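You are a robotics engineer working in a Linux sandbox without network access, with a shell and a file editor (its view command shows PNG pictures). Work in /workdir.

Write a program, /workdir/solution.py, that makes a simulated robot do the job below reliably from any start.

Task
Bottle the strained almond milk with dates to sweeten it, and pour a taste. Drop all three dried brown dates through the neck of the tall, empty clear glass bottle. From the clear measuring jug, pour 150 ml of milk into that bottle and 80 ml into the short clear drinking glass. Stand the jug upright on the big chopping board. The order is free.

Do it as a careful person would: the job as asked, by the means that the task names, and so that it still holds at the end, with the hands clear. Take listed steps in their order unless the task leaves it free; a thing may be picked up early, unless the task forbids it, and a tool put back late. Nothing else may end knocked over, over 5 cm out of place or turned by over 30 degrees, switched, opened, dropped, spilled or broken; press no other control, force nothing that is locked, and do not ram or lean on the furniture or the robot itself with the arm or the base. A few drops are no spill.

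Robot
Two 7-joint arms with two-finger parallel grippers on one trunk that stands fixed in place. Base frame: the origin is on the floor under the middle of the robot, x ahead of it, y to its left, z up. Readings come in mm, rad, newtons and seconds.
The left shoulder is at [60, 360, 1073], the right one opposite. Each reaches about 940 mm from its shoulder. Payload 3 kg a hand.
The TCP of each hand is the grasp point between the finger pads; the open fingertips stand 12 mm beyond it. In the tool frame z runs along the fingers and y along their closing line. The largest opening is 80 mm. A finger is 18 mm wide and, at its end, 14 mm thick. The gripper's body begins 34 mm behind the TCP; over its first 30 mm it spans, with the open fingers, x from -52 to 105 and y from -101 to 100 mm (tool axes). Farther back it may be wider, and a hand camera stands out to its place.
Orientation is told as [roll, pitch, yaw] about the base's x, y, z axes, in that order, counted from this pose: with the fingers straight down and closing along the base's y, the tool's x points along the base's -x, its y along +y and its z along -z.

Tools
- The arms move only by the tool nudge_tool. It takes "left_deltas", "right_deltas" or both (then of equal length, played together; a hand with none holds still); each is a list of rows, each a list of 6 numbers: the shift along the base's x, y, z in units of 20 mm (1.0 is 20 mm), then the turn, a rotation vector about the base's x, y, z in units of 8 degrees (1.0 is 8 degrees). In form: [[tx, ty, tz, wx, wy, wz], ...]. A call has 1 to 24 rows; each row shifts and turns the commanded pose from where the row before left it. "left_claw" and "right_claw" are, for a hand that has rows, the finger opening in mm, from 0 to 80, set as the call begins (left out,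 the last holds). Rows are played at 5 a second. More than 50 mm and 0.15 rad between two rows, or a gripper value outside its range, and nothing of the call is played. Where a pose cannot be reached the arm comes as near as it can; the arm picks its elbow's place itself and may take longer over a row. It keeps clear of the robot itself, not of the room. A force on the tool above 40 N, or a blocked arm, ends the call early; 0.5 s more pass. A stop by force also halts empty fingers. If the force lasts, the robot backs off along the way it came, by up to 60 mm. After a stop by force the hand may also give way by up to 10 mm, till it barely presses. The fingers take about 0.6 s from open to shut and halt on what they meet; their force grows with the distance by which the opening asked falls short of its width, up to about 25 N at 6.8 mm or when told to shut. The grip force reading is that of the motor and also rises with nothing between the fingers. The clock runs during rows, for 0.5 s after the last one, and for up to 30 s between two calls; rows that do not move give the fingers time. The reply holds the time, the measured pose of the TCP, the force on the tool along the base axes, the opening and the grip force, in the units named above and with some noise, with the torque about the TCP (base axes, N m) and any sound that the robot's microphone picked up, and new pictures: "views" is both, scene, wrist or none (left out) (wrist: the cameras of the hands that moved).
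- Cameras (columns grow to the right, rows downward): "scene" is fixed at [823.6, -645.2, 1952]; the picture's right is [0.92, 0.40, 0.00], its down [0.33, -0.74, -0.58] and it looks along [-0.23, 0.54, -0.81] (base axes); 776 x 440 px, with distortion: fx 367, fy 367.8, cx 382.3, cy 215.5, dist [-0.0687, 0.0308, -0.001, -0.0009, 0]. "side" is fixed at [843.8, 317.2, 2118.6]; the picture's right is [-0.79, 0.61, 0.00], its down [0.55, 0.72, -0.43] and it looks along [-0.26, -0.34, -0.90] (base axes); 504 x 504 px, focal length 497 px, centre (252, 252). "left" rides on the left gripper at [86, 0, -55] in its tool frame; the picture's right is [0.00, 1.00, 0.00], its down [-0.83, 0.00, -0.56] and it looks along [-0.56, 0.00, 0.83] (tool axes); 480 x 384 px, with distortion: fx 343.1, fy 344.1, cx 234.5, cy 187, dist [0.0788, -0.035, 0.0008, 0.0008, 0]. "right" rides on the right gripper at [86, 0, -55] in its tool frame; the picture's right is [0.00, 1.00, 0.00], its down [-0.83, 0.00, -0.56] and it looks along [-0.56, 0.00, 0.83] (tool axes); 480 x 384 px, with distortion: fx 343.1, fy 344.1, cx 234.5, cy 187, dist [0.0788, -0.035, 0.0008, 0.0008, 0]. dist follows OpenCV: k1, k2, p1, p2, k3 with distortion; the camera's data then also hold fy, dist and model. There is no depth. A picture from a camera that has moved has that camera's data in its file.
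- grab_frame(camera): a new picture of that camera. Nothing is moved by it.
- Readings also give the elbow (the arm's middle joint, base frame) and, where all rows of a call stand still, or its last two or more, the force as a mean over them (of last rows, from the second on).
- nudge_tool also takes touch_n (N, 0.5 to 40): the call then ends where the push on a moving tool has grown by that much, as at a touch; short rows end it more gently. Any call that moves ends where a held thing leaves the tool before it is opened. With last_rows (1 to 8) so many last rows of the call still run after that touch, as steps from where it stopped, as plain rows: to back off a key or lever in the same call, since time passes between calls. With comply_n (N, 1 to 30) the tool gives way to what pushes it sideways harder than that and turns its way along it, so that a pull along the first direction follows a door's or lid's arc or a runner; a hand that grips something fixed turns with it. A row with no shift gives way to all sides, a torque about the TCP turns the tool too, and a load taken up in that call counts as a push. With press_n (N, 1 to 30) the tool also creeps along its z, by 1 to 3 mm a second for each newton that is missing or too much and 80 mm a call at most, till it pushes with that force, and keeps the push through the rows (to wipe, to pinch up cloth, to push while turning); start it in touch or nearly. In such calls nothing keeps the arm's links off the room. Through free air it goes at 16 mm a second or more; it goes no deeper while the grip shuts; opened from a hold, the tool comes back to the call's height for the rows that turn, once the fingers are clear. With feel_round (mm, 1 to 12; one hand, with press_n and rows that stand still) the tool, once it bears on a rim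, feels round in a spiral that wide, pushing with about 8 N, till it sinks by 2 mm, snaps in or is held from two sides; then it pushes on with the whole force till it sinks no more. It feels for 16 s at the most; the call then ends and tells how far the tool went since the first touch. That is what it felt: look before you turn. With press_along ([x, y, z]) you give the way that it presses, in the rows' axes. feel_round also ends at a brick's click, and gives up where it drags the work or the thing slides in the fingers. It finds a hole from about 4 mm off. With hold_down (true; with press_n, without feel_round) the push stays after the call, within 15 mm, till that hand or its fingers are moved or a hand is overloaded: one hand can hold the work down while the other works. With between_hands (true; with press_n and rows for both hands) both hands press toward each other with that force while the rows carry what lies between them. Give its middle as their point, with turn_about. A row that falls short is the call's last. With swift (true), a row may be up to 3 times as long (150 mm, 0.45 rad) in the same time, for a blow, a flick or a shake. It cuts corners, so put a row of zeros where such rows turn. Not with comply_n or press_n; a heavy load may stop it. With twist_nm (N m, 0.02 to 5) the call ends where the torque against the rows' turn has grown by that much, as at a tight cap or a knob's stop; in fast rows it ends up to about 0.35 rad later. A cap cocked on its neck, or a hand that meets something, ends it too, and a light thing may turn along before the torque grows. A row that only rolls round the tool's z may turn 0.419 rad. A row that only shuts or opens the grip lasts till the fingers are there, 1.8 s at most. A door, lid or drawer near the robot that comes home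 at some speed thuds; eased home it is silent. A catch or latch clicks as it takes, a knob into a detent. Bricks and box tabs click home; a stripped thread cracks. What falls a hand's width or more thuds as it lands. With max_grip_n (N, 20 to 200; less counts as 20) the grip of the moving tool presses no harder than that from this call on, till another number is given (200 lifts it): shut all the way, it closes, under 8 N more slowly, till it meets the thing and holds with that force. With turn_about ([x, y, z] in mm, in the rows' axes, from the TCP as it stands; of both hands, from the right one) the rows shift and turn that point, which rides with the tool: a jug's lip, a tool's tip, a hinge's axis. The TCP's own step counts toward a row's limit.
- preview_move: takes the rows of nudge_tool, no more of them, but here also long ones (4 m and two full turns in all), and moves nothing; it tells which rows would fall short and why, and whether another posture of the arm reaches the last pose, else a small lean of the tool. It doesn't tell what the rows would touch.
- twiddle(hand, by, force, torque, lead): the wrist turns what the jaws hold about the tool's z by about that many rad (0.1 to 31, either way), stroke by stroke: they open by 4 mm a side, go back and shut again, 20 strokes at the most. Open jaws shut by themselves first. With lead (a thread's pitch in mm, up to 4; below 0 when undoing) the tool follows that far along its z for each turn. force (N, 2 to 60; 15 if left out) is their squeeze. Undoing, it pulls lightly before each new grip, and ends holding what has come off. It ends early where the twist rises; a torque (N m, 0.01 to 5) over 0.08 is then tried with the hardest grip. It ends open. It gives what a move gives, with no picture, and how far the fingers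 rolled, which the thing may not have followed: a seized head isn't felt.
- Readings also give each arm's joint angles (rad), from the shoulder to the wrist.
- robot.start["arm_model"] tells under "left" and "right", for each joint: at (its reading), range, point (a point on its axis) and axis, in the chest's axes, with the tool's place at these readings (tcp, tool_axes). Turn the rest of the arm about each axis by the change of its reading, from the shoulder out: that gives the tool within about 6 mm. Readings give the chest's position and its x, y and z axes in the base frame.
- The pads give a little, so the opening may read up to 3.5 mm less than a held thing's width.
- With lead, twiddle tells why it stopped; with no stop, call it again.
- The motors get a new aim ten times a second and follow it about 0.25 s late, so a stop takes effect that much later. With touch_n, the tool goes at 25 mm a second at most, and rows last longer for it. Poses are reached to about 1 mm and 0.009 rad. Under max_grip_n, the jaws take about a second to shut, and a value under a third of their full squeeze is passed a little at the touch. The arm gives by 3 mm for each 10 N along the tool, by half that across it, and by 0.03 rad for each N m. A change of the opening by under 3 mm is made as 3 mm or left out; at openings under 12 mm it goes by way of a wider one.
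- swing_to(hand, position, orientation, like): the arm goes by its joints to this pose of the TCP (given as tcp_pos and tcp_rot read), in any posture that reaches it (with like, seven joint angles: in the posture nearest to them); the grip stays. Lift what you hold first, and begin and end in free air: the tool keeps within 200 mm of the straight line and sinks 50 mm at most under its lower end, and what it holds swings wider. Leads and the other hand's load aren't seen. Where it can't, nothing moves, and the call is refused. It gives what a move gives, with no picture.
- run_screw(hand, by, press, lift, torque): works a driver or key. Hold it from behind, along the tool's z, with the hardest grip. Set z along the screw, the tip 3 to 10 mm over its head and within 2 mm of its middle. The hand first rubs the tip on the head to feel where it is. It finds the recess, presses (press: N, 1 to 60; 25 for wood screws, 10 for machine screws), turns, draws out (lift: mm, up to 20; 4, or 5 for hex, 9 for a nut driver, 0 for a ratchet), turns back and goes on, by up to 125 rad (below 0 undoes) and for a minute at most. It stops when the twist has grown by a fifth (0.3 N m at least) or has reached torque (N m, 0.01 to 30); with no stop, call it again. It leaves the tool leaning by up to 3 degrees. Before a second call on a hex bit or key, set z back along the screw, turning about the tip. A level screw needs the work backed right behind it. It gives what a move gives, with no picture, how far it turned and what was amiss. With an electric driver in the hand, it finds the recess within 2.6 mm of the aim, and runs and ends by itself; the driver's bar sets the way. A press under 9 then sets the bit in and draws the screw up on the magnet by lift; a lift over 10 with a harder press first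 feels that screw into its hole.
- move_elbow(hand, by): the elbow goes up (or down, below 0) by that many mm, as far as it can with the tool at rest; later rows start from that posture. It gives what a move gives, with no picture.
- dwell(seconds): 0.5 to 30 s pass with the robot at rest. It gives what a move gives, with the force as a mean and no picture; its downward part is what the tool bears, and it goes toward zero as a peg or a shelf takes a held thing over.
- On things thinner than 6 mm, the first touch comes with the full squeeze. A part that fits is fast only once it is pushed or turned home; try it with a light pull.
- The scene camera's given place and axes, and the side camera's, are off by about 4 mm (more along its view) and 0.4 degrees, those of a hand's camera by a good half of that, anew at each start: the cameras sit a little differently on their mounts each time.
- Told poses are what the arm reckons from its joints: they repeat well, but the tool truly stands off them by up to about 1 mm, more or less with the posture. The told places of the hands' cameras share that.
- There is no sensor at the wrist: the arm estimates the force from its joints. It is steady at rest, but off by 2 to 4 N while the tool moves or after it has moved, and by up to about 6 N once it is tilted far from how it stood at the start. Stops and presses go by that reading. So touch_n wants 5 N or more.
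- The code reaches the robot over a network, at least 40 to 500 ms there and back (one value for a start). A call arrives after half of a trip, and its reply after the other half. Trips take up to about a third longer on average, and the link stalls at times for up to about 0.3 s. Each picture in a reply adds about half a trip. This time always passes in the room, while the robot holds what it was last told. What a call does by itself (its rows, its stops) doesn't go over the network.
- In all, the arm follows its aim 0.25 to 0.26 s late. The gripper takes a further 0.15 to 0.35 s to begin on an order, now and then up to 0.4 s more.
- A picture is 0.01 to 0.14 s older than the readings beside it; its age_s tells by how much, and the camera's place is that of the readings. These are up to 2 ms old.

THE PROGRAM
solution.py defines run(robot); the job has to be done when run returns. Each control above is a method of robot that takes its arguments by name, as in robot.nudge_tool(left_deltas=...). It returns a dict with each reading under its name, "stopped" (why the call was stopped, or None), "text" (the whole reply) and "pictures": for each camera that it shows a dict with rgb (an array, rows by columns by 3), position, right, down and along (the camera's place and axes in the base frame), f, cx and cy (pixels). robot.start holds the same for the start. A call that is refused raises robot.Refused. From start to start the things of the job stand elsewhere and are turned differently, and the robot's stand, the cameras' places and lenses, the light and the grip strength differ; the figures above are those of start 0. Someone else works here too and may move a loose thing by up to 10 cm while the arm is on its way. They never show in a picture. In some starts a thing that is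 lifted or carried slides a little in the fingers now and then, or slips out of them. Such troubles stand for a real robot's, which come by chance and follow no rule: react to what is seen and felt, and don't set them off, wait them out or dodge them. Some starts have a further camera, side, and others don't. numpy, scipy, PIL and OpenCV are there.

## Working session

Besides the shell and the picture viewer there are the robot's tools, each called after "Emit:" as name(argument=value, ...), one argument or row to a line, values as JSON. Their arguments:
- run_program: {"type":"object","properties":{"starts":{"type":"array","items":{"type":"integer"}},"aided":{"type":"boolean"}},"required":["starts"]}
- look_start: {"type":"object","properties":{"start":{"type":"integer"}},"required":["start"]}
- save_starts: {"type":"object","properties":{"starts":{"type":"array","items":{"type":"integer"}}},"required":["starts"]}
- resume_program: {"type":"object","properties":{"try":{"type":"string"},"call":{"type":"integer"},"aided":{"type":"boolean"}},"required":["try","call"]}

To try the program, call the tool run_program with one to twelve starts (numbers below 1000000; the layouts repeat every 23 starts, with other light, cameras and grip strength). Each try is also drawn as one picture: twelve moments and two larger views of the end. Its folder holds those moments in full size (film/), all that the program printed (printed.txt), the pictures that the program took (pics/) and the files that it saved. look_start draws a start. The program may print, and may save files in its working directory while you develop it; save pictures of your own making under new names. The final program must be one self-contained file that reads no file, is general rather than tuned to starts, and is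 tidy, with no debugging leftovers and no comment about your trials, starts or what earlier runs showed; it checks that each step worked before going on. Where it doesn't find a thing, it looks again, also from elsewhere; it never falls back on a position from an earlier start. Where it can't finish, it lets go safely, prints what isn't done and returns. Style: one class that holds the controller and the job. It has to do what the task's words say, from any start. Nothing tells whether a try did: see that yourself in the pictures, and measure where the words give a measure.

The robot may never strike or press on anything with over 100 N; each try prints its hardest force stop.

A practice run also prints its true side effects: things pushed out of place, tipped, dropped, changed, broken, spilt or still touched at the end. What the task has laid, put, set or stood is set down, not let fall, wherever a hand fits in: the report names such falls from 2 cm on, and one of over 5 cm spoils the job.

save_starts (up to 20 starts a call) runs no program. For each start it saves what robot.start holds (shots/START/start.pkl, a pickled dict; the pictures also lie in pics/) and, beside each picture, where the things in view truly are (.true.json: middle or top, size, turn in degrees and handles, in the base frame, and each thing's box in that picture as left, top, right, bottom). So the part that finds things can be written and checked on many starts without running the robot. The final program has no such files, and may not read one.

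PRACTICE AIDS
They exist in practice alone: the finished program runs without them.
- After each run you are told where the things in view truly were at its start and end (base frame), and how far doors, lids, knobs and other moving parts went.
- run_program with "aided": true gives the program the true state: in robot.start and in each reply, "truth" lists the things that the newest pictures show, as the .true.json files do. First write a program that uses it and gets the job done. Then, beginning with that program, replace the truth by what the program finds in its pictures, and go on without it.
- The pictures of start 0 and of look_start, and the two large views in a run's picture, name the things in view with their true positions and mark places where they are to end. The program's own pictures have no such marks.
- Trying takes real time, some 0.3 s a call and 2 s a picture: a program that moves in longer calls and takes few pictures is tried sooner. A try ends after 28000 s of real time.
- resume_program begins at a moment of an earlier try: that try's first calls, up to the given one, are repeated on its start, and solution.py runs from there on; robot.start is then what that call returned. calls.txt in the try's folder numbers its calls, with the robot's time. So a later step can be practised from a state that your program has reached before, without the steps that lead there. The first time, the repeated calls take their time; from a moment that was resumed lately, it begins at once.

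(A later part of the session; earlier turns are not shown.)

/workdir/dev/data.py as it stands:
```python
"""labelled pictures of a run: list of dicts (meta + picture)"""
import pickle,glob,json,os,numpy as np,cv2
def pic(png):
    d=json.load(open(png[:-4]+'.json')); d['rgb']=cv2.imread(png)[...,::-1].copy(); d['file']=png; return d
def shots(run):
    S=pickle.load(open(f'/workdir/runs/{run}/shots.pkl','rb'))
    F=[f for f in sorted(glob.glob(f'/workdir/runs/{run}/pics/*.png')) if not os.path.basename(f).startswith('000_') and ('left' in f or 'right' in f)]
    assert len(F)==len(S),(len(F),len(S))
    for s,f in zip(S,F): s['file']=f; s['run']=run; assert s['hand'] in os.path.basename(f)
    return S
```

Emit:
run_program(
  starts=[104,105,106,107,108,109,110,111,112,113,114,120],
)

```text
start 104: the program ran to its end; ended at 286 s after 179 calls; force stops 0; side effects: none; picture: runs/025_start104/film.png
truly, at the start (base frame, mm): dried date middle [701.0, -198.0, 928.0], turned 90.0 degrees; glass bottle middle [589.0, 28.0, 1038.0], turned 90.0 degrees; dried date middle [792.0, -198.0, 927.0], turned 91.0 degrees; dried date middle [759.0, -71.0, 928.0], turned 90.0 degrees; measuring jug middle [912.0, 226.0, 972.0], turned 79.0 degrees; drinking glass middle [602.0, 170.0, 955.0], turned -90.0 degrees; big chopping board middle [708.0, -117.0, 910.0], turned 90.0 degrees
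truly, at the end (base frame, mm): dried date middle [602.0, 54.0, 938.0], turned 151.0 degrees; glass bottle middle [589.0, 28.0, 1038.0], turned 90.0 degrees; dried date middle [602.0, 27.0, 938.0], turned 176.0 degrees; dried date middle [588.0, 5.0, 938.0], turned -150.0 degrees; measuring jug middle [521.0, -90.0, 992.0], turned -179.0 degrees; drinking glass middle [602.0, 170.0, 955.0], turned -90.0 degrees; big chopping board middle [708.0, -117.0, 910.0], turned 90.0 degrees; almond jar lid middle [530.0, 640.0, 1034.0], turned 90.0 degrees; funnel middle [555.0, 368.0, 962.0], turned 90.0 degrees
truly, parts that move: hanging ring turns from -80 (shut) to 80 (open) degrees: -0 at the start, -5 to 3.5 on the way, 3.5 at the end; kitchen scale tare button slides from 0 (shut) to 2 (open) mm: -0 at the start, -0 to -0 on the way, -0 at the end
Done: the dates and about 148 ml are in the bottle, about 79 ml in the glass, and the jug stands on the board.

start 105: the program ran to its end; ended at 226 s after 161 calls; force stops 0; side effects: none; picture: runs/025_start105/film.png
truly, at the start (base frame, mm): dried date middle [650.0, -249.0, 928.0], turned 90.0 degrees; glass bottle middle [539.0, -22.0, 1038.0], turned 90.0 degrees; dried date middle [742.0, -248.0, 927.0], turned 91.0 degrees; dried date middle [709.0, -121.0, 928.0], turned 90.0 degrees; measuring jug middle [739.0, 173.0, 972.0], turned -177.0 degrees; drinking glass middle [464.0, 139.0, 955.0], turned 32.0 degrees; big chopping board middle [658.0, -167.0, 910.0], turned 90.0 degrees
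truly, at the end (base frame, mm): dried date middle [520.0, -25.0, 938.0], turned -105.0 degrees; glass bottle middle [539.0, -22.0, 1038.0], turned 90.0 degrees; dried date middle [549.0, -8.0, 937.0], turned -139.0 degrees; dried date middle [566.0, -23.0, 938.0], turned -108.0 degrees; measuring jug middle [476.0, -148.0, 992.0], turned 156.0 degrees; drinking glass middle [464.0, 139.0, 955.0], turned 32.0 degrees; big chopping board middle [658.0, -167.0, 910.0], turned 90.0 degrees; funnel middle [505.0, 318.0, 962.0], turned 90.0 degrees
truly, parts that move: hanging ring turns from -80 (shut) to 80 (open) degrees: -0 at the start, -0 to -0 on the way, -0 at the end; second peninsula chest drawer slides from 0 (shut) to 475 (open) mm: 0 at the start, 0 to 0 on the way, 0 at the end
Done: the dates and about 147 ml are in the bottle, about 79 ml in the glass, and the jug stands on the board.

start 106: the program ran to its end; ended at 261 s after 175 calls; force stops 0; side effects: none; picture: runs/025_start106/film.png
truly, at the start (base frame, mm): dried date middle [726.0, -198.0, 928.0], turned 92.0 degrees; glass bottle middle [606.0, 24.0, 1038.0], turned 92.0 degrees; dried date middle [817.0, -194.0, 927.0], turned 93.0 degrees; dried date middle [779.0, -68.0, 928.0], turned 93.0 degrees; measuring jug middle [819.0, 215.0, 972.0], turned -6.0 degrees; drinking glass middle [667.0, 182.0, 955.0], turned 94.0 degrees; big chopping board middle [730.0, -116.0, 910.0], turned 93.0 degrees
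truly, at the end (base frame, mm): dried date middle [620.0, 47.0, 938.0], turned 144.0 degrees; glass bottle middle [606.0, 24.0, 1038.0], turned 92.0 degrees; dried date middle [618.0, 21.0, 938.0], turned -170.0 degrees; dried date middle [585.0, 37.0, 938.0], turned -100.0 degrees; measuring jug middle [551.0, -107.0, 992.0], turned -177.0 degrees; drinking glass middle [667.0, 182.0, 955.0], turned 94.0 degrees; big chopping board middle [730.0, -116.0, 910.0], turned 93.0 degrees; almond jar lid middle [530.0, 640.0, 1034.0], turned 90.0 degrees; funnel middle [555.0, 368.0, 962.0], turned 90.0 degrees
truly, parts that move: hanging ring turns from -80 (shut) to 80 (open) degrees: -0 at the start, -0 to 2.5 on the way, 2.5 at the end
Done: the dates and about 152 ml are in the bottle, about 80 ml in the glass, and the jug stands on the board.

start 107: the program ran to its end; ended at 275 s after 176 calls; force stops 0; side effects: none; picture: runs/025_start107/film.png
truly, at the start (base frame, mm): dried date middle [750.0, -149.0, 928.0], turned 90.0 degrees; glass bottle middle [639.0, 78.0, 1038.0], turned 90.0 degrees; dried date middle [842.0, -148.0, 927.0], turned 91.0 degrees; dried date middle [809.0, -21.0, 928.0], turned 90.0 degrees; measuring jug middle [872.0, 264.0, 972.0], turned -23.0 degrees; drinking glass middle [670.0, 233.0, 955.0], turned 77.0 degrees; big chopping board middle [758.0, -67.0, 910.0], turned 90.0 degrees
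truly, at the end (base frame, mm): dried date middle [626.0, 105.0, 935.0], turned -176.0 degrees; glass bottle middle [639.0, 78.0, 1038.0], turned 90.0 degrees; dried date middle [649.0, 96.0, 944.0], turned -140.0 degrees; dried date middle [660.0, 78.0, 938.0], turned -75.0 degrees; measuring jug middle [563.0, -53.0, 992.0], turned -178.0 degrees; drinking glass middle [670.0, 233.0, 955.0], turned 77.0 degrees; big chopping board middle [758.0, -67.0, 910.0], turned 90.0 degrees; funnel middle [605.0, 418.0, 962.0], turned 90.0 degrees
truly, parts that move: hanging ring turns from -80 (shut) to 80 (open) degrees: -0 at the start, -0 to -0 on the way, -0 at the end
Done: the dates and about 155 ml are in the bottle, about 78 ml in the glass, and the jug stands on the board.

start 108: the program ran to its end; ended at 220 s after 163 calls; force stops 0; side effects: none; picture: runs/025_start108/film.png
truly, at the start (base frame, mm): dried date middle [700.0, -199.0, 928.0], turned 90.0 degrees; glass bottle middle [589.0, 28.0, 1038.0], turned 90.0 degrees; dried date middle [792.0, -198.0, 927.0], turned 91.0 degrees; dried date middle [759.0, -71.0, 928.0], turned 90.0 degrees; measuring jug middle [877.0, 224.0, 972.0], turned -158.0 degrees; drinking glass middle [483.0, 182.0, 955.0], turned 135.0 degrees; big chopping board middle [708.0, -117.0, 910.0], turned 90.0 degrees
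truly, at the end (base frame, mm): dried date middle [606.0, 22.0, 935.0], turned -149.0 degrees; glass bottle middle [589.0, 28.0, 1038.0], turned 90.0 degrees; dried date middle [600.0, 46.0, 938.0], turned 171.0 degrees; dried date middle [569.0, 45.0, 938.0], turned -149.0 degrees; measuring jug middle [530.0, -89.0, 992.0], turned 154.0 degrees; drinking glass middle [483.0, 182.0, 955.0], turned 135.0 degrees; big chopping board middle [708.0, -117.0, 910.0], turned 90.0 degrees; almond jar lid middle [530.0, 640.0, 1034.0], turned 90.0 degrees; funnel middle [555.0, 368.0, 962.0], turned 90.0 degrees
truly, parts that move: hanging ring turns from -80 (shut) to 80 (open) degrees: -0 at the start, -0 to -0 on the way, -0 at the end; second peninsula chest drawer slides from 0 (shut) to 475 (open) mm: 0 at the start, 0 to 0 on the way, 0 at the end; third peninsula chest drawer slides from 0 (shut) to 475 (open) mm: 0 at the start, 0 to 0 on the way, 0 at the end
Done: the dates and about 148 ml are in the bottle, about 81 ml in the glass, and the jug stands on the board.

start 109: the program ran to its end; ended at 286 s after 165 calls; force stops 0; side effects: none; picture: runs/025_start109/film.png
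truly, at the start (base frame, mm): dried date middle [700.0, -249.0, 928.0], turned 90.0 degrees; glass bottle middle [589.0, -22.0, 1038.0], turned 90.0 degrees; dried date middle [792.0, -248.0, 927.0], turned 91.0 degrees; dried date middle [759.0, -121.0, 928.0], turned 90.0 degrees; measuring jug middle [870.0, 165.0, 972.0], turned -99.0 degrees; drinking glass middle [530.0, 146.0, 955.0], turned 70.0 degrees; big chopping board middle [708.0, -167.0, 910.0], turned 90.0 degrees
truly, at the end (base frame, mm): dried date middle [613.0, -34.0, 935.0], turned -113.0 degrees; glass bottle middle [589.0, -22.0, 1038.0], turned 90.0 degrees; dried date middle [597.0, -30.0, 939.0], turned 77.0 degrees; dried date middle [571.0, -27.0, 939.0], turned -6.0 degrees; measuring jug middle [528.0, -132.0, 992.0], turned 165.0 degrees; drinking glass middle [530.0, 146.0, 955.0], turned 70.0 degrees; big chopping board middle [708.0, -167.0, 910.0], turned 90.0 degrees; almond jar lid middle [530.0, 590.0, 1034.0], turned 90.0 degrees; funnel middle [555.0, 318.0, 962.0], turned 90.0 degrees; almond jar middle [530.0, 590.0, 969.0], turned 90.0 degrees
truly, parts that move: hanging ring turns from -80 (shut) to 80 (open) degrees: -0 at the start, -0 to 5.9 on the way, 3.6 at the end; second peninsula chest drawer slides from 0 (shut) to 475 (open) mm: 0 at the start, 0 to 0 on the way, 0 at the end; third peninsula chest drawer slides from 0 (shut) to 475 (open) mm: 0 at the start, 0 to 0 on the way, 0 at the end
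Done: the dates and about 152 ml are in the bottle, about 78 ml in the glass, and the jug stands on the board.

start 110: the program ran to its end; ended at 216 s after 156 calls; force stops 0; side effects: none; picture: runs/025_start110/film.png
truly, at the start (base frame, mm): dried date middle [673.0, -254.0, 928.0], turned 85.0 degrees; glass bottle middle [583.0, -18.0, 1038.0], turned 85.0 degrees; dried date middle [764.0, -262.0, 927.0], turned 85.0 degrees; dried date middle [743.0, -132.0, 928.0], turned 85.0 degrees; measuring jug middle [778.0, 243.0, 972.0], turned 178.0 degrees; drinking glass middle [590.0, 174.0, 955.0], turned 49.0 degrees; big chopping board middle [688.0, -173.0, 910.0], turned 85.0 degrees
truly, at the end (base frame, mm): dried date middle [578.0, -36.0, 938.0], turned 139.0 degrees; glass bottle middle [583.0, -18.0, 1038.0], turned 85.0 degrees; dried date middle [569.0, -3.0, 939.0], turned 100.0 degrees; dried date middle [591.0, 8.0, 939.0], turned -172.0 degrees; measuring jug middle [495.0, -121.0, 992.0], turned 178.0 degrees; drinking glass middle [590.0, 174.0, 955.0], turned 49.0 degrees; big chopping board middle [688.0, -173.0, 910.0], turned 85.0 degrees; almond jar lid middle [530.0, 640.0, 1034.0], turned 90.0 degrees; funnel middle [555.0, 368.0, 962.0], turned 90.0 degrees
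truly, parts that move: hanging ring turns from -80 (shut) to 80 (open) degrees: -0 at the start, -0 to 2.7 on the way, 2.7 at the end
Done: the dates and about 150 ml are in the bottle, about 78 ml in the glass, and the jug stands on the board.

start 111: the program ran to its end; ended at 237 s after 164 calls; force stops 0; side effects: none; picture: runs/025_start111/film.png
truly, at the start (base frame, mm): dried date middle [639.0, -250.0, 928.0], turned 94.0 degrees; glass bottle middle [510.0, -32.0, 1038.0], turned 94.0 degrees; dried date middle [729.0, -243.0, 927.0], turned 95.0 degrees; dried date middle [687.0, -119.0, 928.0], turned 95.0 degrees; measuring jug middle [671.0, 190.0, 972.0], turned 90.0 degrees; drinking glass middle [525.0, 153.0, 955.0], turned -47.0 degrees; big chopping board middle [640.0, -168.0, 910.0], turned 95.0 degrees
truly, at the end (base frame, mm): dried date middle [519.0, -22.0, 938.0], turned -24.0 degrees; glass bottle middle [510.0, -32.0, 1038.0], turned 94.0 degrees; dried date middle [513.0, -53.0, 939.0], turned -151.0 degrees; dried date middle [489.0, -50.0, 938.0], turned -74.0 degrees; measuring jug middle [464.0, -167.0, 992.0], turned 178.0 degrees; drinking glass middle [525.0, 153.0, 955.0], turned -47.0 degrees; big chopping board middle [640.0, -168.0, 910.0], turned 95.0 degrees; almond jar lid middle [480.0, 590.0, 1034.0], turned 90.0 degrees; funnel middle [505.0, 318.0, 962.0], turned 90.0 degrees; almond jar middle [480.0, 590.0, 969.0], turned 90.0 degrees
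truly, parts that move: hanging ring turns from -80 (shut) to 80 (open) degrees: -0 at the start, -0 to -0 on the way, -0 at the end
Done: the dates and about 152 ml are in the bottle, about 79 ml in the glass, and the jug stands on the board.

start 112: the program ran to its end; ended at 416 s after 380 calls; force stops 0; side effects: none; picture: runs/025_start112/film.png
truly, at the start (base frame, mm): dried date middle [751.0, -148.0, 928.0], turned 90.0 degrees; glass bottle middle [639.0, 78.0, 1038.0], turned 90.0 degrees; dried date middle [842.0, -148.0, 927.0], turned 91.0 degrees; dried date middle [809.0, -21.0, 928.0], turned 90.0 degrees; measuring jug middle [771.0, 290.0, 972.0], turned 90.0 degrees; drinking glass middle [626.0, 260.0, 955.0], turned -42.0 degrees; big chopping board middle [758.0, -67.0, 910.0], turned 90.0 degrees
truly, at the end (base frame, mm): dried date middle [617.0, 82.0, 938.0], turned -139.0 degrees; glass bottle middle [639.0, 78.0, 1038.0], turned 90.0 degrees; dried date middle [648.0, 57.0, 938.0], turned 174.0 degrees; dried date middle [664.0, 89.0, 938.0], turned -69.0 degrees; measuring jug middle [586.0, -41.0, 992.0], turned 166.0 degrees; drinking glass middle [626.0, 260.0, 955.0], turned -42.0 degrees; big chopping board middle [758.0, -67.0, 910.0], turned 90.0 degrees; funnel middle [605.0, 418.0, 962.0], turned 90.0 degrees
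truly, parts that move: hanging ring turns from -80 (shut) to 80 (open) degrees: -0 at the start, -0 to -0 on the way, -0 at the end
Not done: 3 of the dates not seen to arrive in the bottle; 150 ml not seen in the bottle, which holds about 51; 80 ml not seen in the glass, which holds about 79

start 113: the program ran to its end; ended at 274 s after 155 calls; force stops 0; side effects: none; picture: runs/025_start113/film.png
truly, at the start (base frame, mm): dried date middle [701.0, -198.0, 928.0], turned 90.0 degrees; glass bottle middle [589.0, 28.0, 1038.0], turned 90.0 degrees; dried date middle [792.0, -198.0, 927.0], turned 91.0 degrees; dried date middle [759.0, -71.0, 928.0], turned 90.0 degrees; measuring jug middle [747.0, 218.0, 972.0], turned -175.0 degrees; drinking glass middle [509.0, 162.0, 955.0], turned 2.0 degrees; big chopping board middle [708.0, -117.0, 910.0], turned 90.0 degrees
truly, at the end (base frame, mm): dried date middle [613.0, 26.0, 938.0], turned -79.0 degrees; glass bottle middle [589.0, 28.0, 1038.0], turned 90.0 degrees; dried date middle [576.0, 45.0, 937.0], turned -134.0 degrees; dried date middle [582.0, 4.0, 938.0], turned 177.0 degrees; measuring jug middle [531.0, -88.0, 992.0], turned 154.0 degrees; drinking glass middle [509.0, 162.0, 955.0], turned 2.0 degrees; big chopping board middle [708.0, -117.0, 910.0], turned 90.0 degrees; almond jar lid middle [530.0, 640.0, 1034.0], turned 90.0 degrees; funnel middle [555.0, 368.0, 962.0], turned 90.0 degrees
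truly, parts that move: hanging ring turns from -80 (shut) to 80 (open) degrees: -0 at the start, -0 to -0 on the way, -0 at the end; second peninsula chest drawer slides from 0 (shut) to 475 (open) mm: 0 at the start, 0 to 0 on the way, 0 at the end
Done: the dates and about 146 ml are in the bottle, about 83 ml in the glass, and the jug stands on the board.

start 114: the program ran to its end; ended at 273 s after 184 calls; force stops 0; side effects: none; picture: runs/025_start114/film.png
truly, at the start (base frame, mm): dried date middle [701.0, -198.0, 928.0], turned 90.0 degrees; glass bottle middle [589.0, 28.0, 1038.0], turned 90.0 degrees; dried date middle [792.0, -198.0, 927.0], turned 91.0 degrees; dried date middle [759.0, -71.0, 928.0], turned 90.0 degrees; measuring jug middle [939.0, 235.0, 972.0], turned -96.0 degrees; drinking glass middle [610.0, 230.0, 955.0], turned -38.0 degrees; big chopping board middle [708.0, -117.0, 910.0], turned 90.0 degrees
truly, at the end (base frame, mm): dried date middle [615.0, 43.0, 935.0], turned -61.0 degrees; glass bottle middle [589.0, 28.0, 1038.0], turned 90.0 degrees; dried date middle [610.0, 29.0, 945.0], turned 175.0 degrees; dried date middle [582.0, 28.0, 938.0], turned -80.0 degrees; measuring jug middle [542.0, -102.0, 992.0], turned -125.0 degrees; drinking glass middle [610.0, 230.0, 955.0], turned -38.0 degrees; big chopping board middle [708.0, -117.0, 910.0], turned 90.0 degrees; almond jar lid middle [530.0, 640.0, 1034.0], turned 90.0 degrees; funnel middle [555.0, 368.0, 962.0], turned 90.0 degrees
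truly, parts that move: hanging ring turns from -80 (shut) to 80 (open) degrees: -0 at the start, -0 to -0 on the way, -0 at the end; kitchen scale tare button slides from 0 (shut) to 2 (open) mm: -0 at the start, -0 to -0 on the way, -0 at the end
Done: the dates and about 149 ml are in the bottle, about 80 ml in the glass, and the jug stands on the board.

start 120: the program ran to its end; ended at 255 s after 160 calls; force stops 0; side effects: none; picture: runs/025_start120/film.png
truly, at the start (base frame, mm): dried date middle [552.0, -21.0, 928.0], turned -86.0 degrees; glass bottle middle [679.0, -239.0, 1038.0], turned -86.0 degrees; dried date middle [461.0, -28.0, 927.0], turned -85.0 degrees; dried date middle [502.0, -152.0, 928.0], turned -85.0 degrees; measuring jug middle [701.0, 254.0, 972.0], turned -21.0 degrees; drinking glass middle [382.0, 275.0, 955.0], turned -114.0 degrees; big chopping board middle [550.0, -103.0, 910.0], turned -85.0 degrees
truly, at the end (base frame, mm): dried date middle [549.0, -20.0, 928.0], turned -83.0 degrees; glass bottle middle [679.0, -239.0, 1038.0], turned -86.0 degrees; dried date middle [461.0, -28.0, 927.0], turned -85.0 degrees; dried date middle [502.0, -152.0, 928.0], turned -85.0 degrees; measuring jug middle [736.0, -112.0, 992.0], turned 148.0 degrees; drinking glass middle [382.0, 275.0, 955.0], turned -114.0 degrees; big chopping board middle [550.0, -103.0, 910.0], turned -85.0 degrees; funnel middle [405.0, 418.0, 962.0], turned 90.0 degrees; almond jar lid middle [380.0, 690.0, 1034.0], turned 90.0 degrees; blender cup middle [631.0, -466.0, 984.0], turned 90.0 degrees; cream bowl middle [580.0, 455.0, 932.0], turned 90.0 degrees
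truly, parts that move: hanging ring turns from -80 (shut) to 80 (open) degrees: -0 at the start, -0 to -0 on the way, -0 at the end; kitchen scale tare button slides from 0 (shut) to 2 (open) mm: -0 at the start, -0 to -0 on the way, -0 at the end
Trouble: the bottle is not to be seen standing anywhere
Not done: 3 of the dates not seen to arrive in the bottle
```

```bash
cd /workdir; d=runs/025_start112; cut -c1-200 $d/log.txt | head -120
```

```text
[8] survey [757.5 -67.5] 90 {'bottle': array([638.94,  77.75, 920.  ]), 'jug': array([771.62, 274.88, 900.  ]), 'glass': array([626.19, 260.19, 900.  ]), 'funnel': array([600., 390., 900.])} -88.5 [[8
   [10] confirm jug True [771.69 273.19 900.  ] shift [ 0.06 -1.69] -89.0 
   fingers left 0 21.8 37.7
[13 t=19.7] grasp_jug ['left'] -> True 12.7s
[15 t=23.5] lift_jug [] -> True 9.4s
[15 t=23.5] take_jug [] -> True 28.4s
   [17] confirm bottle True [638.62  77.75 920.  ] shift [-0.31  0.  ]  
[22 t=36.0] bring_jug ['bottle'] -> -105 35.4s
   [22] confirm bottle True [638.39  78.26 920.  ] shift [-0.24  0.51]  
   [24] confirm bottle True [638.23  78.6  920.  ] shift [-0.16  0.34]  
   [26 t=41.7] bottle tilt 56.1 read 0.0 = 0 ml model 19 left 381 excess 24 rests 0 held [-2.5  2.  -0.4] 0.55 floor -9.0 real 187
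   [28 t=43.2] bottle tilt 57.4 read 0.0 = 0 ml model 32 left 351 excess 21 rests 0 held [-2.5  1.  -0.6] 0.53 floor -9.0 real 216
   [30 t=44.7] bottle tilt 58.7 read 0.0 = 0 ml model 32 left 324 excess 21 rests 0 held [-2.   1.2 -0.6] 0.51 floor -9.0 real 249
   [32 t=46.1] bottle tilt 60.1 read 4.2 = 22 ml model 32 left 297 excess 21 rests 0 held [-2.2  2.2 -0.5] 0.44 floor 1.5 real 281
   [34 t=47.5] bottle tilt 61.3 read 4.5 = 23 ml model 51 left 273 excess 20 rests 0 held [-1.5  0.5  0.9] 0.46 floor 1.5 real 328
   [36 t=48.9] bottle tilt 62.7 read 4.5 = 23 ml model 51 left 249 excess 20 rests 0 held [-0.8  0.8  0.8] 0.47 floor 1.2 real 382
   [38 t=50.3] bottle tilt 64.1 read 4.6 = 23 ml model 55 left 226 excess 20 rests 0 held [-0.8  0.5  0.9] 0.46 floor 1.3 real 444
   [40 t=51.7] bottle tilt 65.5 read 4.5 = 23 ml model 50 left 202 excess 20 rests 0 held [-0.5  0.8  0.9] 0.45 floor 1.2 real 506
   [42 t=53.3] bottle tilt 67.1 read 4.7 = 24 ml model 51 left 177 excess 20 rests 0 held [-1.5  2.  -0.4] 0.43 floor 1.3 real 586
   [44 t=55.0] bottle tilt 68.7 read 4.6 = 24 ml model 51 left 153 excess 19 rests 0 held [-2.2  0.   0.4] 0.4 floor 1.4 real 676
   [46 t=56.7] bottle tilt 70.5 read 4.2 = 22 ml model 52 left 128 excess 19 rests 0 held [-1.2  1.2  1.2] 0.4 floor 1.5 real 753
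   [48 t=58.2] bottle tilt 72.5 read 4.4 = 22 ml model 51 left 104 excess 20 rests 0 held [-2.   2.5  0. ] 0.4 floor 1.5 real 810
   [50 t=60.0] bottle tilt 74.6 read None model 52 left 79 excess 19 rests 0 held [-1.8  0.2  0.5] 0.38 floor 8.9 real 877
   [52 t=62.1] bottle tilt 77.3 read 36.4 = 187 ml model 76 left 55 excess 18 rests 0 held [-1.8 -0.2  0.4] 0.39 floor 8.8 real 943
   [54 t=64.1] bottle tilt 68.6 read 4.6 = 23 ml model 197 left 44 excess -91 rests 1 held [-1.8 -0.2  0.4] 0.39 floor 1.3 real 995
   [56 t=65.3] bottle tilt 68.6 read 4.6 = 23 ml model 197 left 44 excess -91 rests 2 held [-1.8 -0.2  0.4] 0.39 floor 1.4 real 1007
   [58 t=66.6] bottle tilt 68.6 read 4.6 = 23 ml model 197 left 44 excess -91 rests 3 held [-1.8 -0.2  0.4] 0.39 floor 1.4 real 1014
[60 t=70.0] pour ['bottle'] -> None 988.6s
   [62] confirm glass True [624.94 261.32 900.  ] shift [-1.25  1.14]  
[66 t=78.2] bring_jug ['glass'] -> -45 24.0s
   [66] confirm glass True [625.25 261.11 900.  ] shift [ 0.31 -0.21]  
   held refit (array([-2.75,  4.75,  1.  ]), np.float64(0.8222192644119263))
   [70] confirm glass True [625.86 260.68 900.  ] shift [ 0.61 -0.43]  
   [72 t=87.8] glass tilt 77.9 read 0.0 = 0 ml model 19 left 55 excess 24 rests 0 held [-0.2 -3.2 -1.5] 0.37 floor -9.0 real 1154
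   [74 t=91.0] glass tilt 83.8 read 14.1 = 36 ml model 26 left 19 excess 20 rests 0 held [ 0.5 -3.  -1.2] 0.35 floor 11.0 real 1212
   [76 t=92.6] glass tilt 85.5 read 20.0 = 51 ml model 52 left 2 excess 11 rests 0 held [ 0.8 -2.5 -0.9] 0.36 floor 11.0 real 1238
   [78 t=94.5] glass tilt 87.8 read 24.1 = 61 ml model 62 left -9 excess 10 rests 0 held [ 1.  -2.5 -0.5] 0.33 floor 11.0 real 1265
   [80 t=95.5] glass tilt 88.0 read 25.1 = 63 ml model 66 left -14 excess 6 rests 0 held [ 0.8 -3.  -0.9] 0.33 floor 10.7 real 1282
   [82 t=96.8] glass tilt 88.0 read 25.1 = 63 ml model 68 left -17 excess 3 rests 0 held [ 1.5 -3.  -0.9] 0.32 floor 10.8 real 1301
   [84 t=98.1] glass tilt 88.0 read 25.8 = 65 ml model 68 left -18 excess 2 rests 0 held [ 1.  -2.8 -0.9] 0.31 floor 10.8 real 1317
   [86 t=99.4] glass tilt 88.0 read 25.5 = 64 ml model 66 left -19 excess 1 rests 0 held [ 1.  -2.8 -0.9] 0.32 floor 10.8 real 1332
   [88 t=100.6] glass tilt 88.0 read 24.8 = 63 ml model 66 left -19 excess 1 rests 0 held [ 0.8 -3.  -1. ] 0.31 floor 11.4 real 1343
   [90 t=102.0] glass tilt 88.0 read 24.8 = 63 ml model 65 left -19 excess 1 rests 0 held [ 1.  -2.8 -0.9] 0.32 floor 11.4 real 1353
   [92 t=103.3] glass tilt 88.0 read 25.1 = 64 ml model 63 left -20 excess 0 rests 0 held [ 0.5 -3.  -1. ] 0.32 floor 11.4 real 1360
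   [94 t=104.6] glass tilt 88.0 read 25.1 = 64 ml model 63 left -20 excess 0 rests 0 held [ 1. -3. -1.] 0.32 floor 11.4 real 1366
   [96 t=105.9] glass tilt 88.0 read 24.9 = 63 ml model 63 left -20 excess 0 rests 0 held [ 1.  -2.8 -0.9] 0.32 floor 11.4 real 1371
   [98 t=107.2] glass tilt 88.0 read 25.2 = 64 ml model 63 left -20 excess 0 rests 0 held [ 1.  -2.8 -0.8] 0.32 floor 11.4 real 1376
   [100 t=108.5] glass tilt 88.0 read 25.2 = 64 ml model 63 left -20 excess 0 rests 0 held [ 1.2 -3.  -1. ] 0.31 floor 11.4 real 1383
   [102 t=109.8] glass tilt 88.0 read 25.3 = 64 ml model 64 left -20 excess 0 rests 0 held [ 1.  -3.  -0.9] 0.31 floor 11.4 real 1390
   [104 t=111.1] glass tilt 88.0 read 24.9 = 63 ml model 64 left -20 excess 0 rests 0 held [ 1.  -3.  -0.9] 0.34 floor 11.3 real 1396
   [106 t=112.4] glass tilt 88.0 read 25.2 = 64 ml model 64 left -20 excess 0 rests 0 held [ 1. -3. -1.] 0.32 floor 11.5 real 1402
   [108 t=113.8] glass tilt 88.0 read 25.6 = 65 ml model 64 left -20 excess 0 rests 0 held [ 0.8 -3.2 -1.1] 0.33 floor 11.4 real 1408
   [110 t=115.1] glass tilt 88.0 read 25.4 = 64 ml model 64 left -20 excess 0 rests 0 held [ 0.5 -4.  -1.5] 0.32 floor 11.4 real 1414
   [112 t=116.4] glass tilt 88.0 read 25.1 = 63 ml model 65 left -20 excess 0 rests 0 held [ 0.5 -4.  -1.5] 0.32 floor 11.4 real 1419
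   [114 t=117.7] glass tilt 88.0 read 25.4 = 64 ml model 64 left -20 excess 0 rests 0 held [ 1.  -2.8 -0.9] 0.33 floor 11.4 real 1423
   [116 t=119.0] glass tilt 88.0 read 25.1 = 64 ml model 64 left -20 excess 0 rests 0 held [ 1.2 -3.  -1. ] 0.32 floor 11.5 real 1428
   [118 t=120.3] glass tilt 88.0 read 25.1 = 64 ml model 64 left -20 excess 0 rests 0 held [ 1.2 -3.  -1. ] 0.33 floor 11.4 real 1433
   [120 t=121.6] glass tilt 88.0 read 25.2 = 64 ml model 64 left -20 excess 0 rests 0 held [ 1.2 -3.  -1. ] 0.33 floor 11.3 real 1438
   [122 t=122.8] glass tilt 88.0 read 25.0 = 63 ml model 64 left -20 excess 0 rests 0 held [ 1.  -3.5 -1.2] 0.33 floor 11.5 real 1443
   [124 t=124.1] glass tilt 88.0 read 25.0 = 63 ml model 64 left -20 excess 0 rests 0 held [ 1. -3. -1.] 0.32 floor 11.4 real 1447
   [126 t=125.4] glass tilt 88.0 read 25.1 = 64 ml model 64 left -20 excess 0 rests 0 held [ 0.8 -3.8 -1.4] 0.33 floor 11.4 real 1452
   [128 t=126.7] glass tilt 88.0 read 24.6 = 62 ml model 64 left -20 excess 0 rests 0 held [ 1.2 -3.  -1. ] 0.32 floor 11.4 real 1456
   [130 t=128.0] glass tilt 88.0 read 25.2 = 64 ml model 64 left -20 excess 0 rests 0 held [ 0.8 -4.  -1.5] 0.31 floor 11.4 real 1462
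   [132 t=129.3] glass tilt 88.0 read 25.1 = 64 ml model 64 left -20 excess 0 rests 0 held [ 1.  -3.5 -1.2] 0.32 floor 11.5 real 1466
   [134 t=130.6] glass tilt 88.0 read 24.6 = 62 ml model 64 left -20 excess 0 rests 0 held [ 1.  -3.5 -1.2] 0.33 floor 11.4 real 1471
   [136 t=132.0] glass tilt 88.0 read 25.1 = 64 ml model 64 left -20 excess 0 rests 0 held [ 0.8 -3.8 -1.4] 0.31 floor 11.3 real 1476
   [138 t=133.3] glass tilt 88.0 read 25.1 = 63 ml model 64 left -20 excess 0 rests 0 held [ 0.8 -3.  -1.1] 0.32 floor 11.3 real 1479
   [140 t=134.6] glass tilt 88.0 read 24.8 = 63 ml model 64 left -20 excess 0 rests 0 held [ 0.8 -4.  -1.5] 0.32 floor 11.4 real 1483
   [142 t=135.9] glass tilt 88.0 read 24.7 = 63 ml model 64 left -20 excess 0 rests 0 held [ 0.5 -4.  -1.5] 0.32 floor 11.5 real 1488
   [144 t=137.2] glass tilt 88.0 read 25.1 = 64 ml model 63 left -20 excess 0 rests 0 held [ 1.  -3.2 -1.2] 0.32 floor 11.4 real 1492
   [146 t=138.5] glass tilt 88.0 read 24.6 = 62 ml model 64 left -20 excess 0 rests 0 held [ 0.8 -4.  -1.5] 0.33 floor 11.4 real 1496
   [148 t=139.8] glass tilt 88.0 read 25.3 = 64 ml model 63 left -20 excess 0 rests 0 held [ 1.  -3.  -1.1] 0.32 floor 11.5 real 1500
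   [150 t=141.1] glass tilt 88.0 read 24.9 = 63 ml model 64 left -20 excess 0 rests 0 held [ 1.  -3.  -1.1] 0.32 floor 11.5 real 1504
   [152 t=142.4] glass tilt 88.0 read 25.1 = 63 ml model 63 left -20 excess 0 rests 0 held [ 1.2 -3.  -1.1] 0.32 floor 11.4 real 1507
   [154 t=143.7] glass tilt 88.0 read 25.1 = 63 ml model 64 left -20 excess 0 rests 0 held [ 1.  -3.  -1.1] 0.32 floor 11.4 real 1512
   [156 t=145.0] glass tilt 88.0 read 25.0 = 63 ml model 64 left -20 excess 0 rests 0 held [ 1.2 -3.2 -1.1] 0.33 floor 11.4 real 1516
   [158 t=146.3] glass tilt 88.0 read 25.0 = 63 ml model 64 left -20 excess 0 rests 0 held [ 1.2 -3.2 -1.1] 0.32 floor 11.4 real 1519
   [160 t=147.6] glass tilt 88.0 read 25.3 = 64 ml model 64 left -20 excess 0 rests 0 held [ 1.2 -3.  -1.1] 0.32 floor 11.4 real 1523
[162 t=151.8] pour ['glass'] -> None 490.2s
   [164] confirm bottle True [636.04  76.1  920.  ] shift [-2.19 -2.5 ]  
[169 t=165.0] bring_jug ['bottle'] -> -105 39.1s
   [169] confirm bottle True [635.56  77.12 920.  ] shift [-0.48  1.02]  
   held refit (array([-0.75, -1.25, -1.5 ]), np.float64(1.2912008972167968))
   [173] confirm bottle True [635.48  77.29 920.  ] shift [-0.08  0.17]  
   top-up read 4.0
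   [176 t=179.1] bottle tilt 88.0 read None model 33 left -2 excess 18 rests 0 held [ 1.  -0.8  0. ] 0.35 floor 11.3 real 1610
   [178 t=180.3] bottle tilt 88.0 read None model 43 left -12 excess 8 rests 0 held [ 1.  -0.5  0. ] 0.35 floor 11.2 real 1616
   [180 t=181.6] bottle tilt 88.0 read None model 47 left -16 excess 4 rests 0 held [ 1.5 -1.   1.1] 0.35 floor 11.2 real 1620
   [182 t=183.1] bottle tilt 88.0 read None model 48 left -18 excess 2 rests 0 held [ 1.  -0.8 -0.1] 0.35 floor 11.1 real 1624
   [184 t=184.3] bottle tilt 88.0 read None model 49 left -19 excess 1 rests 0 held [ 1.  -0.8 -0.1] 0.35 floor 11.2 real 1629
   [186 t=185.6] bottle tilt 88.0 read None model 50 left -19 excess 1 rests 0 held [ 1.  -0.5 -0.2] 0.35 floor 11.2 real 1634
   [188 t=186.9] bottle tilt 88.0 read None model 50 left -19 excess 1 rests 0 held [-0.2 -1.5 -0.6] 0.35 floor 11.2 real 1639
   [190 t=188.2] bottle tilt 88.0 read None model 50 left -20 excess 0 rests 0 held [ 1.  -0.5 -0.1] 0.35 floor 11.2 real 1644
   [192 t=189.5] bottle tilt 88.0 read None model 50 left -20 excess 0 rests 0 held [ 1.5 -1.   1. ] 0.35 floor 11.2 real 1649
   [194 t=190.8] bottle tilt 88.0 read None model 50 left -20 excess 0 rests 0 held [ 1.5 -2.   0.5] 0.34 floor 11.2 real 1654
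   [196 t=192.2] bottle tilt 88.0 read None model 50 left -20 excess 0 rests 0 held [ 1.  -0.5 -0.1] 0.35 floor 11.2 real 1659
   [198 t=193.5] bottle tilt 88.0 read None model 50 left -20 excess 0 rests 0 held [ 1.2  0.  -0.1] 0.35 floor 11.2 real 1663
   [200 t=194.9] bottle tilt 88.0 read None model 50 left -20 excess 0 rests 0 held [ 1.  -0.8 -0.1] 0.35 floor 11.2 real 1667
   [202 t=196.1] bottle tilt 88.0 read None model 50 left -20 excess 0 rests 0 held [ 1.  -0.8 -0.1] 0.34 floor 11.2 real 1672
   [204 t=197.5] bottle tilt 88.0 read None model 50 left -20 excess 0 rests 0 held [ 1.2  0.2 -0.1] 0.34 floor 11.2 real 1676
   [206 t=198.8] bottle tilt 88.0 read None model 50 left -20 excess 0 rests 0 held [ 1.2 -0.2 -0.5] 0.34 floor 11.2 real 1681
   [208 t=200.0] bottle tilt 88.0 read None model 50 left -20 excess 0 rests 0 held [ 1.  -0.2 -0.1] 0.35 floor 11.2 real 1686
   [210 t=201.3] bottle tilt 88.0 read None model 50 left -20 excess 0 rests 0 held [ 1.8 -2.   0.4] 0.35 floor 11.2 real 1690
   [212 t=202.6] bottle tilt 88.0 read None model 50 left -20 excess 0 rests 0 held [ 1.8 -1.2  0.8] 0.35 floor 11.2 real 1693
   [214 t=203.9] bottle tilt 88.0 read None model 50 left -20 excess 0 rests 0 held [-0.2 -1.2 -0.6] 0.34 floor 11.2 real 1697
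   [216 t=205.2] bottle tilt 88.0 read None model 50 left -20 excess 0 rests 0 held [ 1.8 -1.2  0.4] 0.34 floor 11.2 real 1700
   [218 t=206.6] bottle tilt 88.0 read None model 50 left -20 excess 0 rests 0 held [ 1.  -0.5  0. ] 0.34 floor 11.2 real 1703
   [220 t=207.8] bottle tilt 88.0 read None model 50 left -20 excess 0 rests 0 held [ 1.  -0.8 -0.1] 0.35 floor 11.2 real 1706
   [222 t=209.1] bottle tilt 88.0 read None model 50 left -20 excess 0 rests 0 held [ 1.8 -1.8  0.5] 0.34 floor 11.2 real 1709
   [224 t=210.4] bottle tilt 88.0 read None model 51 left -20 excess 0 rests 0 held [ 1.8 -0.5  1.1] 0.35 floor 11.2 real 1712
   [226 t=211.8] bottle tilt 88.0 read None model 51 left -20 excess 0 rests 0 held [ 1.  -0.5 -0.2] 0.35 floor 11.2 real 1716
   [228 t=213.1] bottle tilt 88.0 read None model 51 left -20 excess 0 rests 0 held [ 1.2 -0.2 -0.4] 0.35 floor 11.2 real 1721
   [230 t=214.4] bottle tilt 88.0 read None model 51 left -20 excess 0 rests 0 held [ 1.  -0.8 -0.1] 0.34 floor 11.2 real 1725
   [232 t=215.7] bottle tilt 88.0 read None model 51 left -20 excess 0 rests 0 held [ 1.8 -1.8  0.5] 0.34 floor 11.2 real 1728
   [234 t=217.0] bottle tilt 88.0 read None model 51 left -20 excess 0 rests 0 held [ 1.  -1.  -0.2] 0.34 floor 11.2 real 1732
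   [236 t=218.3] bottle tilt 88.0 read None model 51 left -20 excess 0 rests 0 held [ 1.5 -1.8  0.2] 0.34 floor 11.2 real 1735
   [238 t=219.6] bottle tilt 88.0 read None model 51 left -20 excess 0 rests 0 held [-0.2 -1.2 -0.8] 0.35 floor 11.2 real 1738
   [240 t=220.8] bottle tilt 88.0 read None model 51 left -20 excess 0 rests 0 held [ 1.8 -1.5  0.5] 0.35 floor 11.2 real 1741
   [242 t=222.2] bottle tilt 88.0 read None model 51 left -20 excess 0 rests 0 held [ 1.8 -1.5  0.5] 0.35 floor 11.2 real 1746
   [244 t=223.5] bottle tilt 88.0 read None model 51 left -20 excess 0 rests 0 held [ 1.8 -1.2  0.4] 0.35 floor 11.2 real 1749
```

```bash
cd /workdir; d=runs/025_start120; grep -v " tilt " $d/log.txt | cut -c1-260 | head -70
```

```text
[8] survey [ 548.5 -103. ] 94 {'bottle': array([ 678.62, -239.75,  920.  ]), 'jug': array([687.88, 259.38, 900.  ]), 'glass': array([380.88, 276.06, 900.  ]), 'funnel': array([408., 393., 900.])} 158.75 [[550.5, -23.9, 928.0, 88.6, 0.3], [461.4, -26.1, 928.0, 
   [11] confirm jug True [686.19 258.62 900.  ] shift [-1.69 -0.75] 159.2 
   fingers left 0 22.0 38.3
[14 t=24.7] grasp_jug ['left'] -> True 9.4s
[16 t=28.9] lift_jug [] -> True 8.3s
[16 t=28.9] take_jug [] -> True 25.4s
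   [18] confirm bottle True [ 680.5  -239.44  920.  ] shift [1.88 0.31]  
[18 t=30.9] bring_jug ['bottle'] -> None 6.1s
   [18] confirm bottle False [ 680.5  -239.44  920.  ] shift [0. 0.]  
[18 t=30.9] pour ['bottle'] -> None 6.1s
   [20] confirm glass True [384.   274.19 900.  ] shift [ 3.12 -1.88]  
[26 t=50.1] bring_jug ['glass'] -> -30 57.2s
   [26] confirm glass True [383.81 274.2  900.  ] shift [-0.19  0.02]  
   held refit (array([-0.25, -1.  ,  4.38]), np.float64(0.9775359493255615))
   [30] confirm glass True [383.07 274.27 900.  ] shift [-0.75  0.07]  
[56 t=77.3] pour ['glass'] -> None 626.0s
   [58] confirm bottle True [ 682.06 -237.88  920.  ] shift [1.56 1.56]  
[58 t=80.2] bring_jug ['bottle'] -> None 16.9s
   [58] confirm bottle False [ 682.06 -237.88  920.  ] shift [0. 0.]  
[58 t=80.2] pour ['bottle'] -> None 16.9s
   [69] confirm jug True [736.87  47.25 920.  ] shift [-3.12  1.25] -16.2 
[69 t=103.7] stand_jug ['right'] -> True 72.7s
   [72] confirm jug True [736.37  48.19 920.  ] shift [-0.5   0.94] -16.0 
   fingers right 0 22.0 37.7
[75 t=117.4] grasp_jug ['right'] -> True 15.1s
[77 t=121.0] lift_jug [] -> True 9.9s
[77 t=121.0] take_jug [] -> True 37.3s
   [77] confirm bottle False [ 682.06 -237.88  920.  ] shift [0. 0.]  
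[81 t=130.6] bring_jug ['bottle'] -> -75 26.4s
   [81] confirm bottle True [ 681.8  -238.58  920.  ] shift [-0.26 -0.7 ]  
   held refit (array([-0.75,  2.25,  4.25]), np.float64(0.8960462271690368))
   [85] confirm bottle True [ 681.67 -238.93  920.  ] shift [-0.13 -0.35]  
[115 t=162.9] pour ['bottle'] -> None 713.6s
   [125] confirm jug True [ 747.69 -117.75  920.  ] shift [-0.31  0.25] -31.8 
[125 t=183.3] stand_jug [] -> True 45.4s
   grip right [ 0. 90.  0.] [551. -20. 928.  90.] reach 597
   fingers right 15 17.2 11.9
[133 t=200.2] pick_date [] -> right 24.9s
   [135] confirm bottle True [ 681.11 -238.99  920.  ] shift [-0.56 -0.06]  
   [139] confirm bottle False [ 681.11 -238.99  920.  ] shift [0. 0.]  LOST
   TEXT ["right joints allow a turn about the tool's z of: [3.665, -2.793]"]
END {'glass': np.float64(79.86974407726154), 'bottle': np.float64(150.23449444170132)} {'glass', 'bottle'} 0 True 160 255.0
```

```bash
cd /workdir; d=runs/025_start120; sed -n 132,165p $d/calls.txt | tr '\n' ';'; ls $d/pics | grep png | tail -16 | tr '\n' ' '; cat dev/view.py; cat dev/pours.py | head -60; cat dev/env.py
```

```text
132 196.8 s nudge_tool;133 200.2 s nudge_tool;134 203.0 s swing_to;135 203.2 s grab_frame;136 206.1 s swing_to;137 208.7 s swing_to;138 211.2 s nudge_tool;139 211.5 s grab_frame;140 212.7 s nudge_tool;141 215.7 s swing_to;142 216.1 s grab_frame;143 219.3 s swing_to;144 219.5 s grab_frame;145 221.5 s swing_to;146 221.7 s grab_frame;147 224.8 s swing_to;148 225.0 s grab_frame;149 227.7 s swing_to;150 229.8 s swing_to;151 230.0 s grab_frame;152 233.4 s swing_to;153 233.6 s grab_frame;154 236.0 s swing_to;155 237.8 s swing_to;156 246.2 s nudge_tool;157 248.5 s nudge_tool;158 250.8 s nudge_tool;159 252.8 s swing_to;160 255.0 s swing_to;129_left.png 131_left.png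 133_left.png 136_left.png 140_left.png 150_right.png 154_right.png 156_right.png 162_left.png 167_left.png 170_left.png 172_left.png 174_left.png 177_left.png 180_left.png 182_left.png import sys,glob,cv2,numpy as np
# view.py out cols scale files...
out,cols,sc=sys.argv[1],int(sys.argv[2]),float(sys.argv[3]); fs=sys.argv[4:]
ims=[]
for f in fs:
    im=cv2.imread(f); im=cv2.resize(im,None,fx=sc,fy=sc,interpolation=cv2.INTER_CUBIC if sc>1 else cv2.INTER_AREA)
    cv2.putText(im,'/'.join(f.split('/')[-3:]).replace('/pics','').replace('.png',''),(4,14),0,0.45,(0,255,0),1); ims.append(im)
h=max(i.shape[0] for i in ims); w=max(i.shape[1] for i in ims)
ims=[cv2.copyMakeBorder(i,0,h-i.shape[0],0,w-i.shape[1],0) for i in ims]
while len(ims)%cols: ims.append(np.zeros_like(ims[0]))
cv2.imwrite(out,np.vstack([np.hstack(ims[i:i+cols]) for i in range(0,len(ims),cols)]))
from env import *
def pours(r):
    P=pickle.load(open(f'/workdir/runs/{r}/pour.pkl','rb'))
    C=[l.split() for l in open(f'/workdir/runs/{r}/calls.txt') if l[0].isdigit()]
    F=[f for f in sorted(glob.glob(f'/workdir/runs/{r}/pics/*.png'),key=lambda f:int(os.path.basename(f).split('_')[0])) if '/000_' not in f]
    G=[int(c[0]) for c in C if c[3]=='grab_frame']; assert len(G)==len(F),(len(G),len(F))
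    out=[]
    for name in ('bottle','glass'):
        R=[p for p in P if p['name']==name]
        if not R: continue
        W=[(n,f) for n,f in zip(G,F) if R[0]['watcher'] in f]
        for p in R: p['file']=[f for n,f in W if n<=p['n']][-1]
        k=[f for n,f in W].index(R[0]['file'])
        out.append(dict(run=r,name=name,foot=R[0]['foot'],mount=R[0]['mount'],empty=W[k-1][1],rows=R))
    return out
def unwrap(v,name,foot):
    A,Z=np.meshgrid(np.linspace(-85,85,110),np.arange(70,-10,-.5))
    P=foot+along(bearing(v.eye-foot)+np.degrees(np.arcsin(A/86)),INSIDE[name][0],Z); im=sample(v,P); im=np.clip(im*220/np.percentile(im,97),0,255)[...,::-1].astype(np.uint8).copy()
    for z in range(0,70,10): cv2.line(im,(0,(70-z)*2),(5,(70-z)*2),(0,0,255),1)
    return im
if __name__=='__main__':
    rows=[]
    for r in sys.argv[2:]:
      for S in pours(r):
        if S['name']!=sys.argv[1]: continue
        R=[p for p in S['rows'] if p['tilt']>(59 if S['name']=='bottle' else 0)]
        R=[R[int(i)] for i in np.linspace(0,len(R)-1,12)]
        ims=[unwrap(view_of(pic(S['empty']),S['mount']),S['name'],S['foot'])]; cv2.putText(ims[0],r[-2:],(8,12),0,0.4,(0,255,0),1)
        for p in R:
            ims.append(unwrap(view_of(pic(p['file']),S['mount']),S['name'],S['foot'])); cv2.putText(ims[-1],f"{p['tilt']:.0f} {p['depth']:.1f}",(8,12),0,0.4,(0,255,0),1)
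        rows.append(np.hstack(ims)); print(r,S['foot'])
    cv2.imwrite('v.png',np.vstack(rows))
import glob,os,sys,json,pickle,time
exec(''.join(open(f).read() for f in sorted(glob.glob('/workdir/dev/src/*.py'))))
from data import pic,shots
np.set_printoptions(precision=2,suppress=True,linewidth=200)
def start(n): return pickle.load(open(f'/workdir/shots/{n}/start.pkl','rb'))
def tcp_of(st,h):
    r,p,y=np.degrees(st[h+'_tcp_rot']); return pose(st[h+'_tcp_pos'],y,p,r)@DOWN
def t_jug(tr):
    t=tr['measuring jug'][0]; c=np.array(t['centre'])-along(t['yaw'],17); return np.r_[c[:2],c[2]-72,wrap(t['yaw']+180)]
RUNS=[os.path.basename(r) for r in sorted(glob.glob('/workdir/runs/01[57]_*'))]
def labelled(r):
    f=f'/tmp/lab_{r}.pkl'
    if os.path.exists(f): return pickle.load(open(f,'rb'))
    S=shots(r)
    for h in HANDS:
        m=np.median([mount_of(view_of(pic(s['file'])),s['tcp'][h],s['width'])[0] for s in S if s['hand']==h and s['width']>78][:8],0)
        for s in S:
            if s['hand']==h: s['mount']=m
    pickle.dump(S,open(f,'wb')); return S
def V(s): return view_of(pic(s['file']),s['mount'])
def t_pos(s,name):
    tr=s['truth']
    if name=='jug': return t_jug(tr)[:3]
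    return np.r_[tr[{'bottle':'glass bottle','glass':'drinking glass','funnel':'funnel'}[name]][0]['centre'][:2],FLOOR[name]]
def inview(v,p,m=10):
    c,r=project(v,np.array(p,float)); return np.all((c>m)&(c<480-m)&(r>m)&(r<330))
FLOOR = {"bottle": BOARD, "glass": TABLE, "jug": TABLE, "funnel": TABLE}
```

```bash
cd /workdir; d=runs/025_start120/pics; ls $d | grep png | sort -n | tail -12 | tr '\n' ' '; python3 dev/view.py dev/v.png 4 0.85 $(ls $d/*.png | sort -t/ -k4 -n | tail -8)
```

```text
140_left.png 150_right.png 154_right.png 156_right.png 162_left.png 167_left.png 170_left.png 172_left.png 174_left.png 177_left.png 180_left.png 182_left.png 
```

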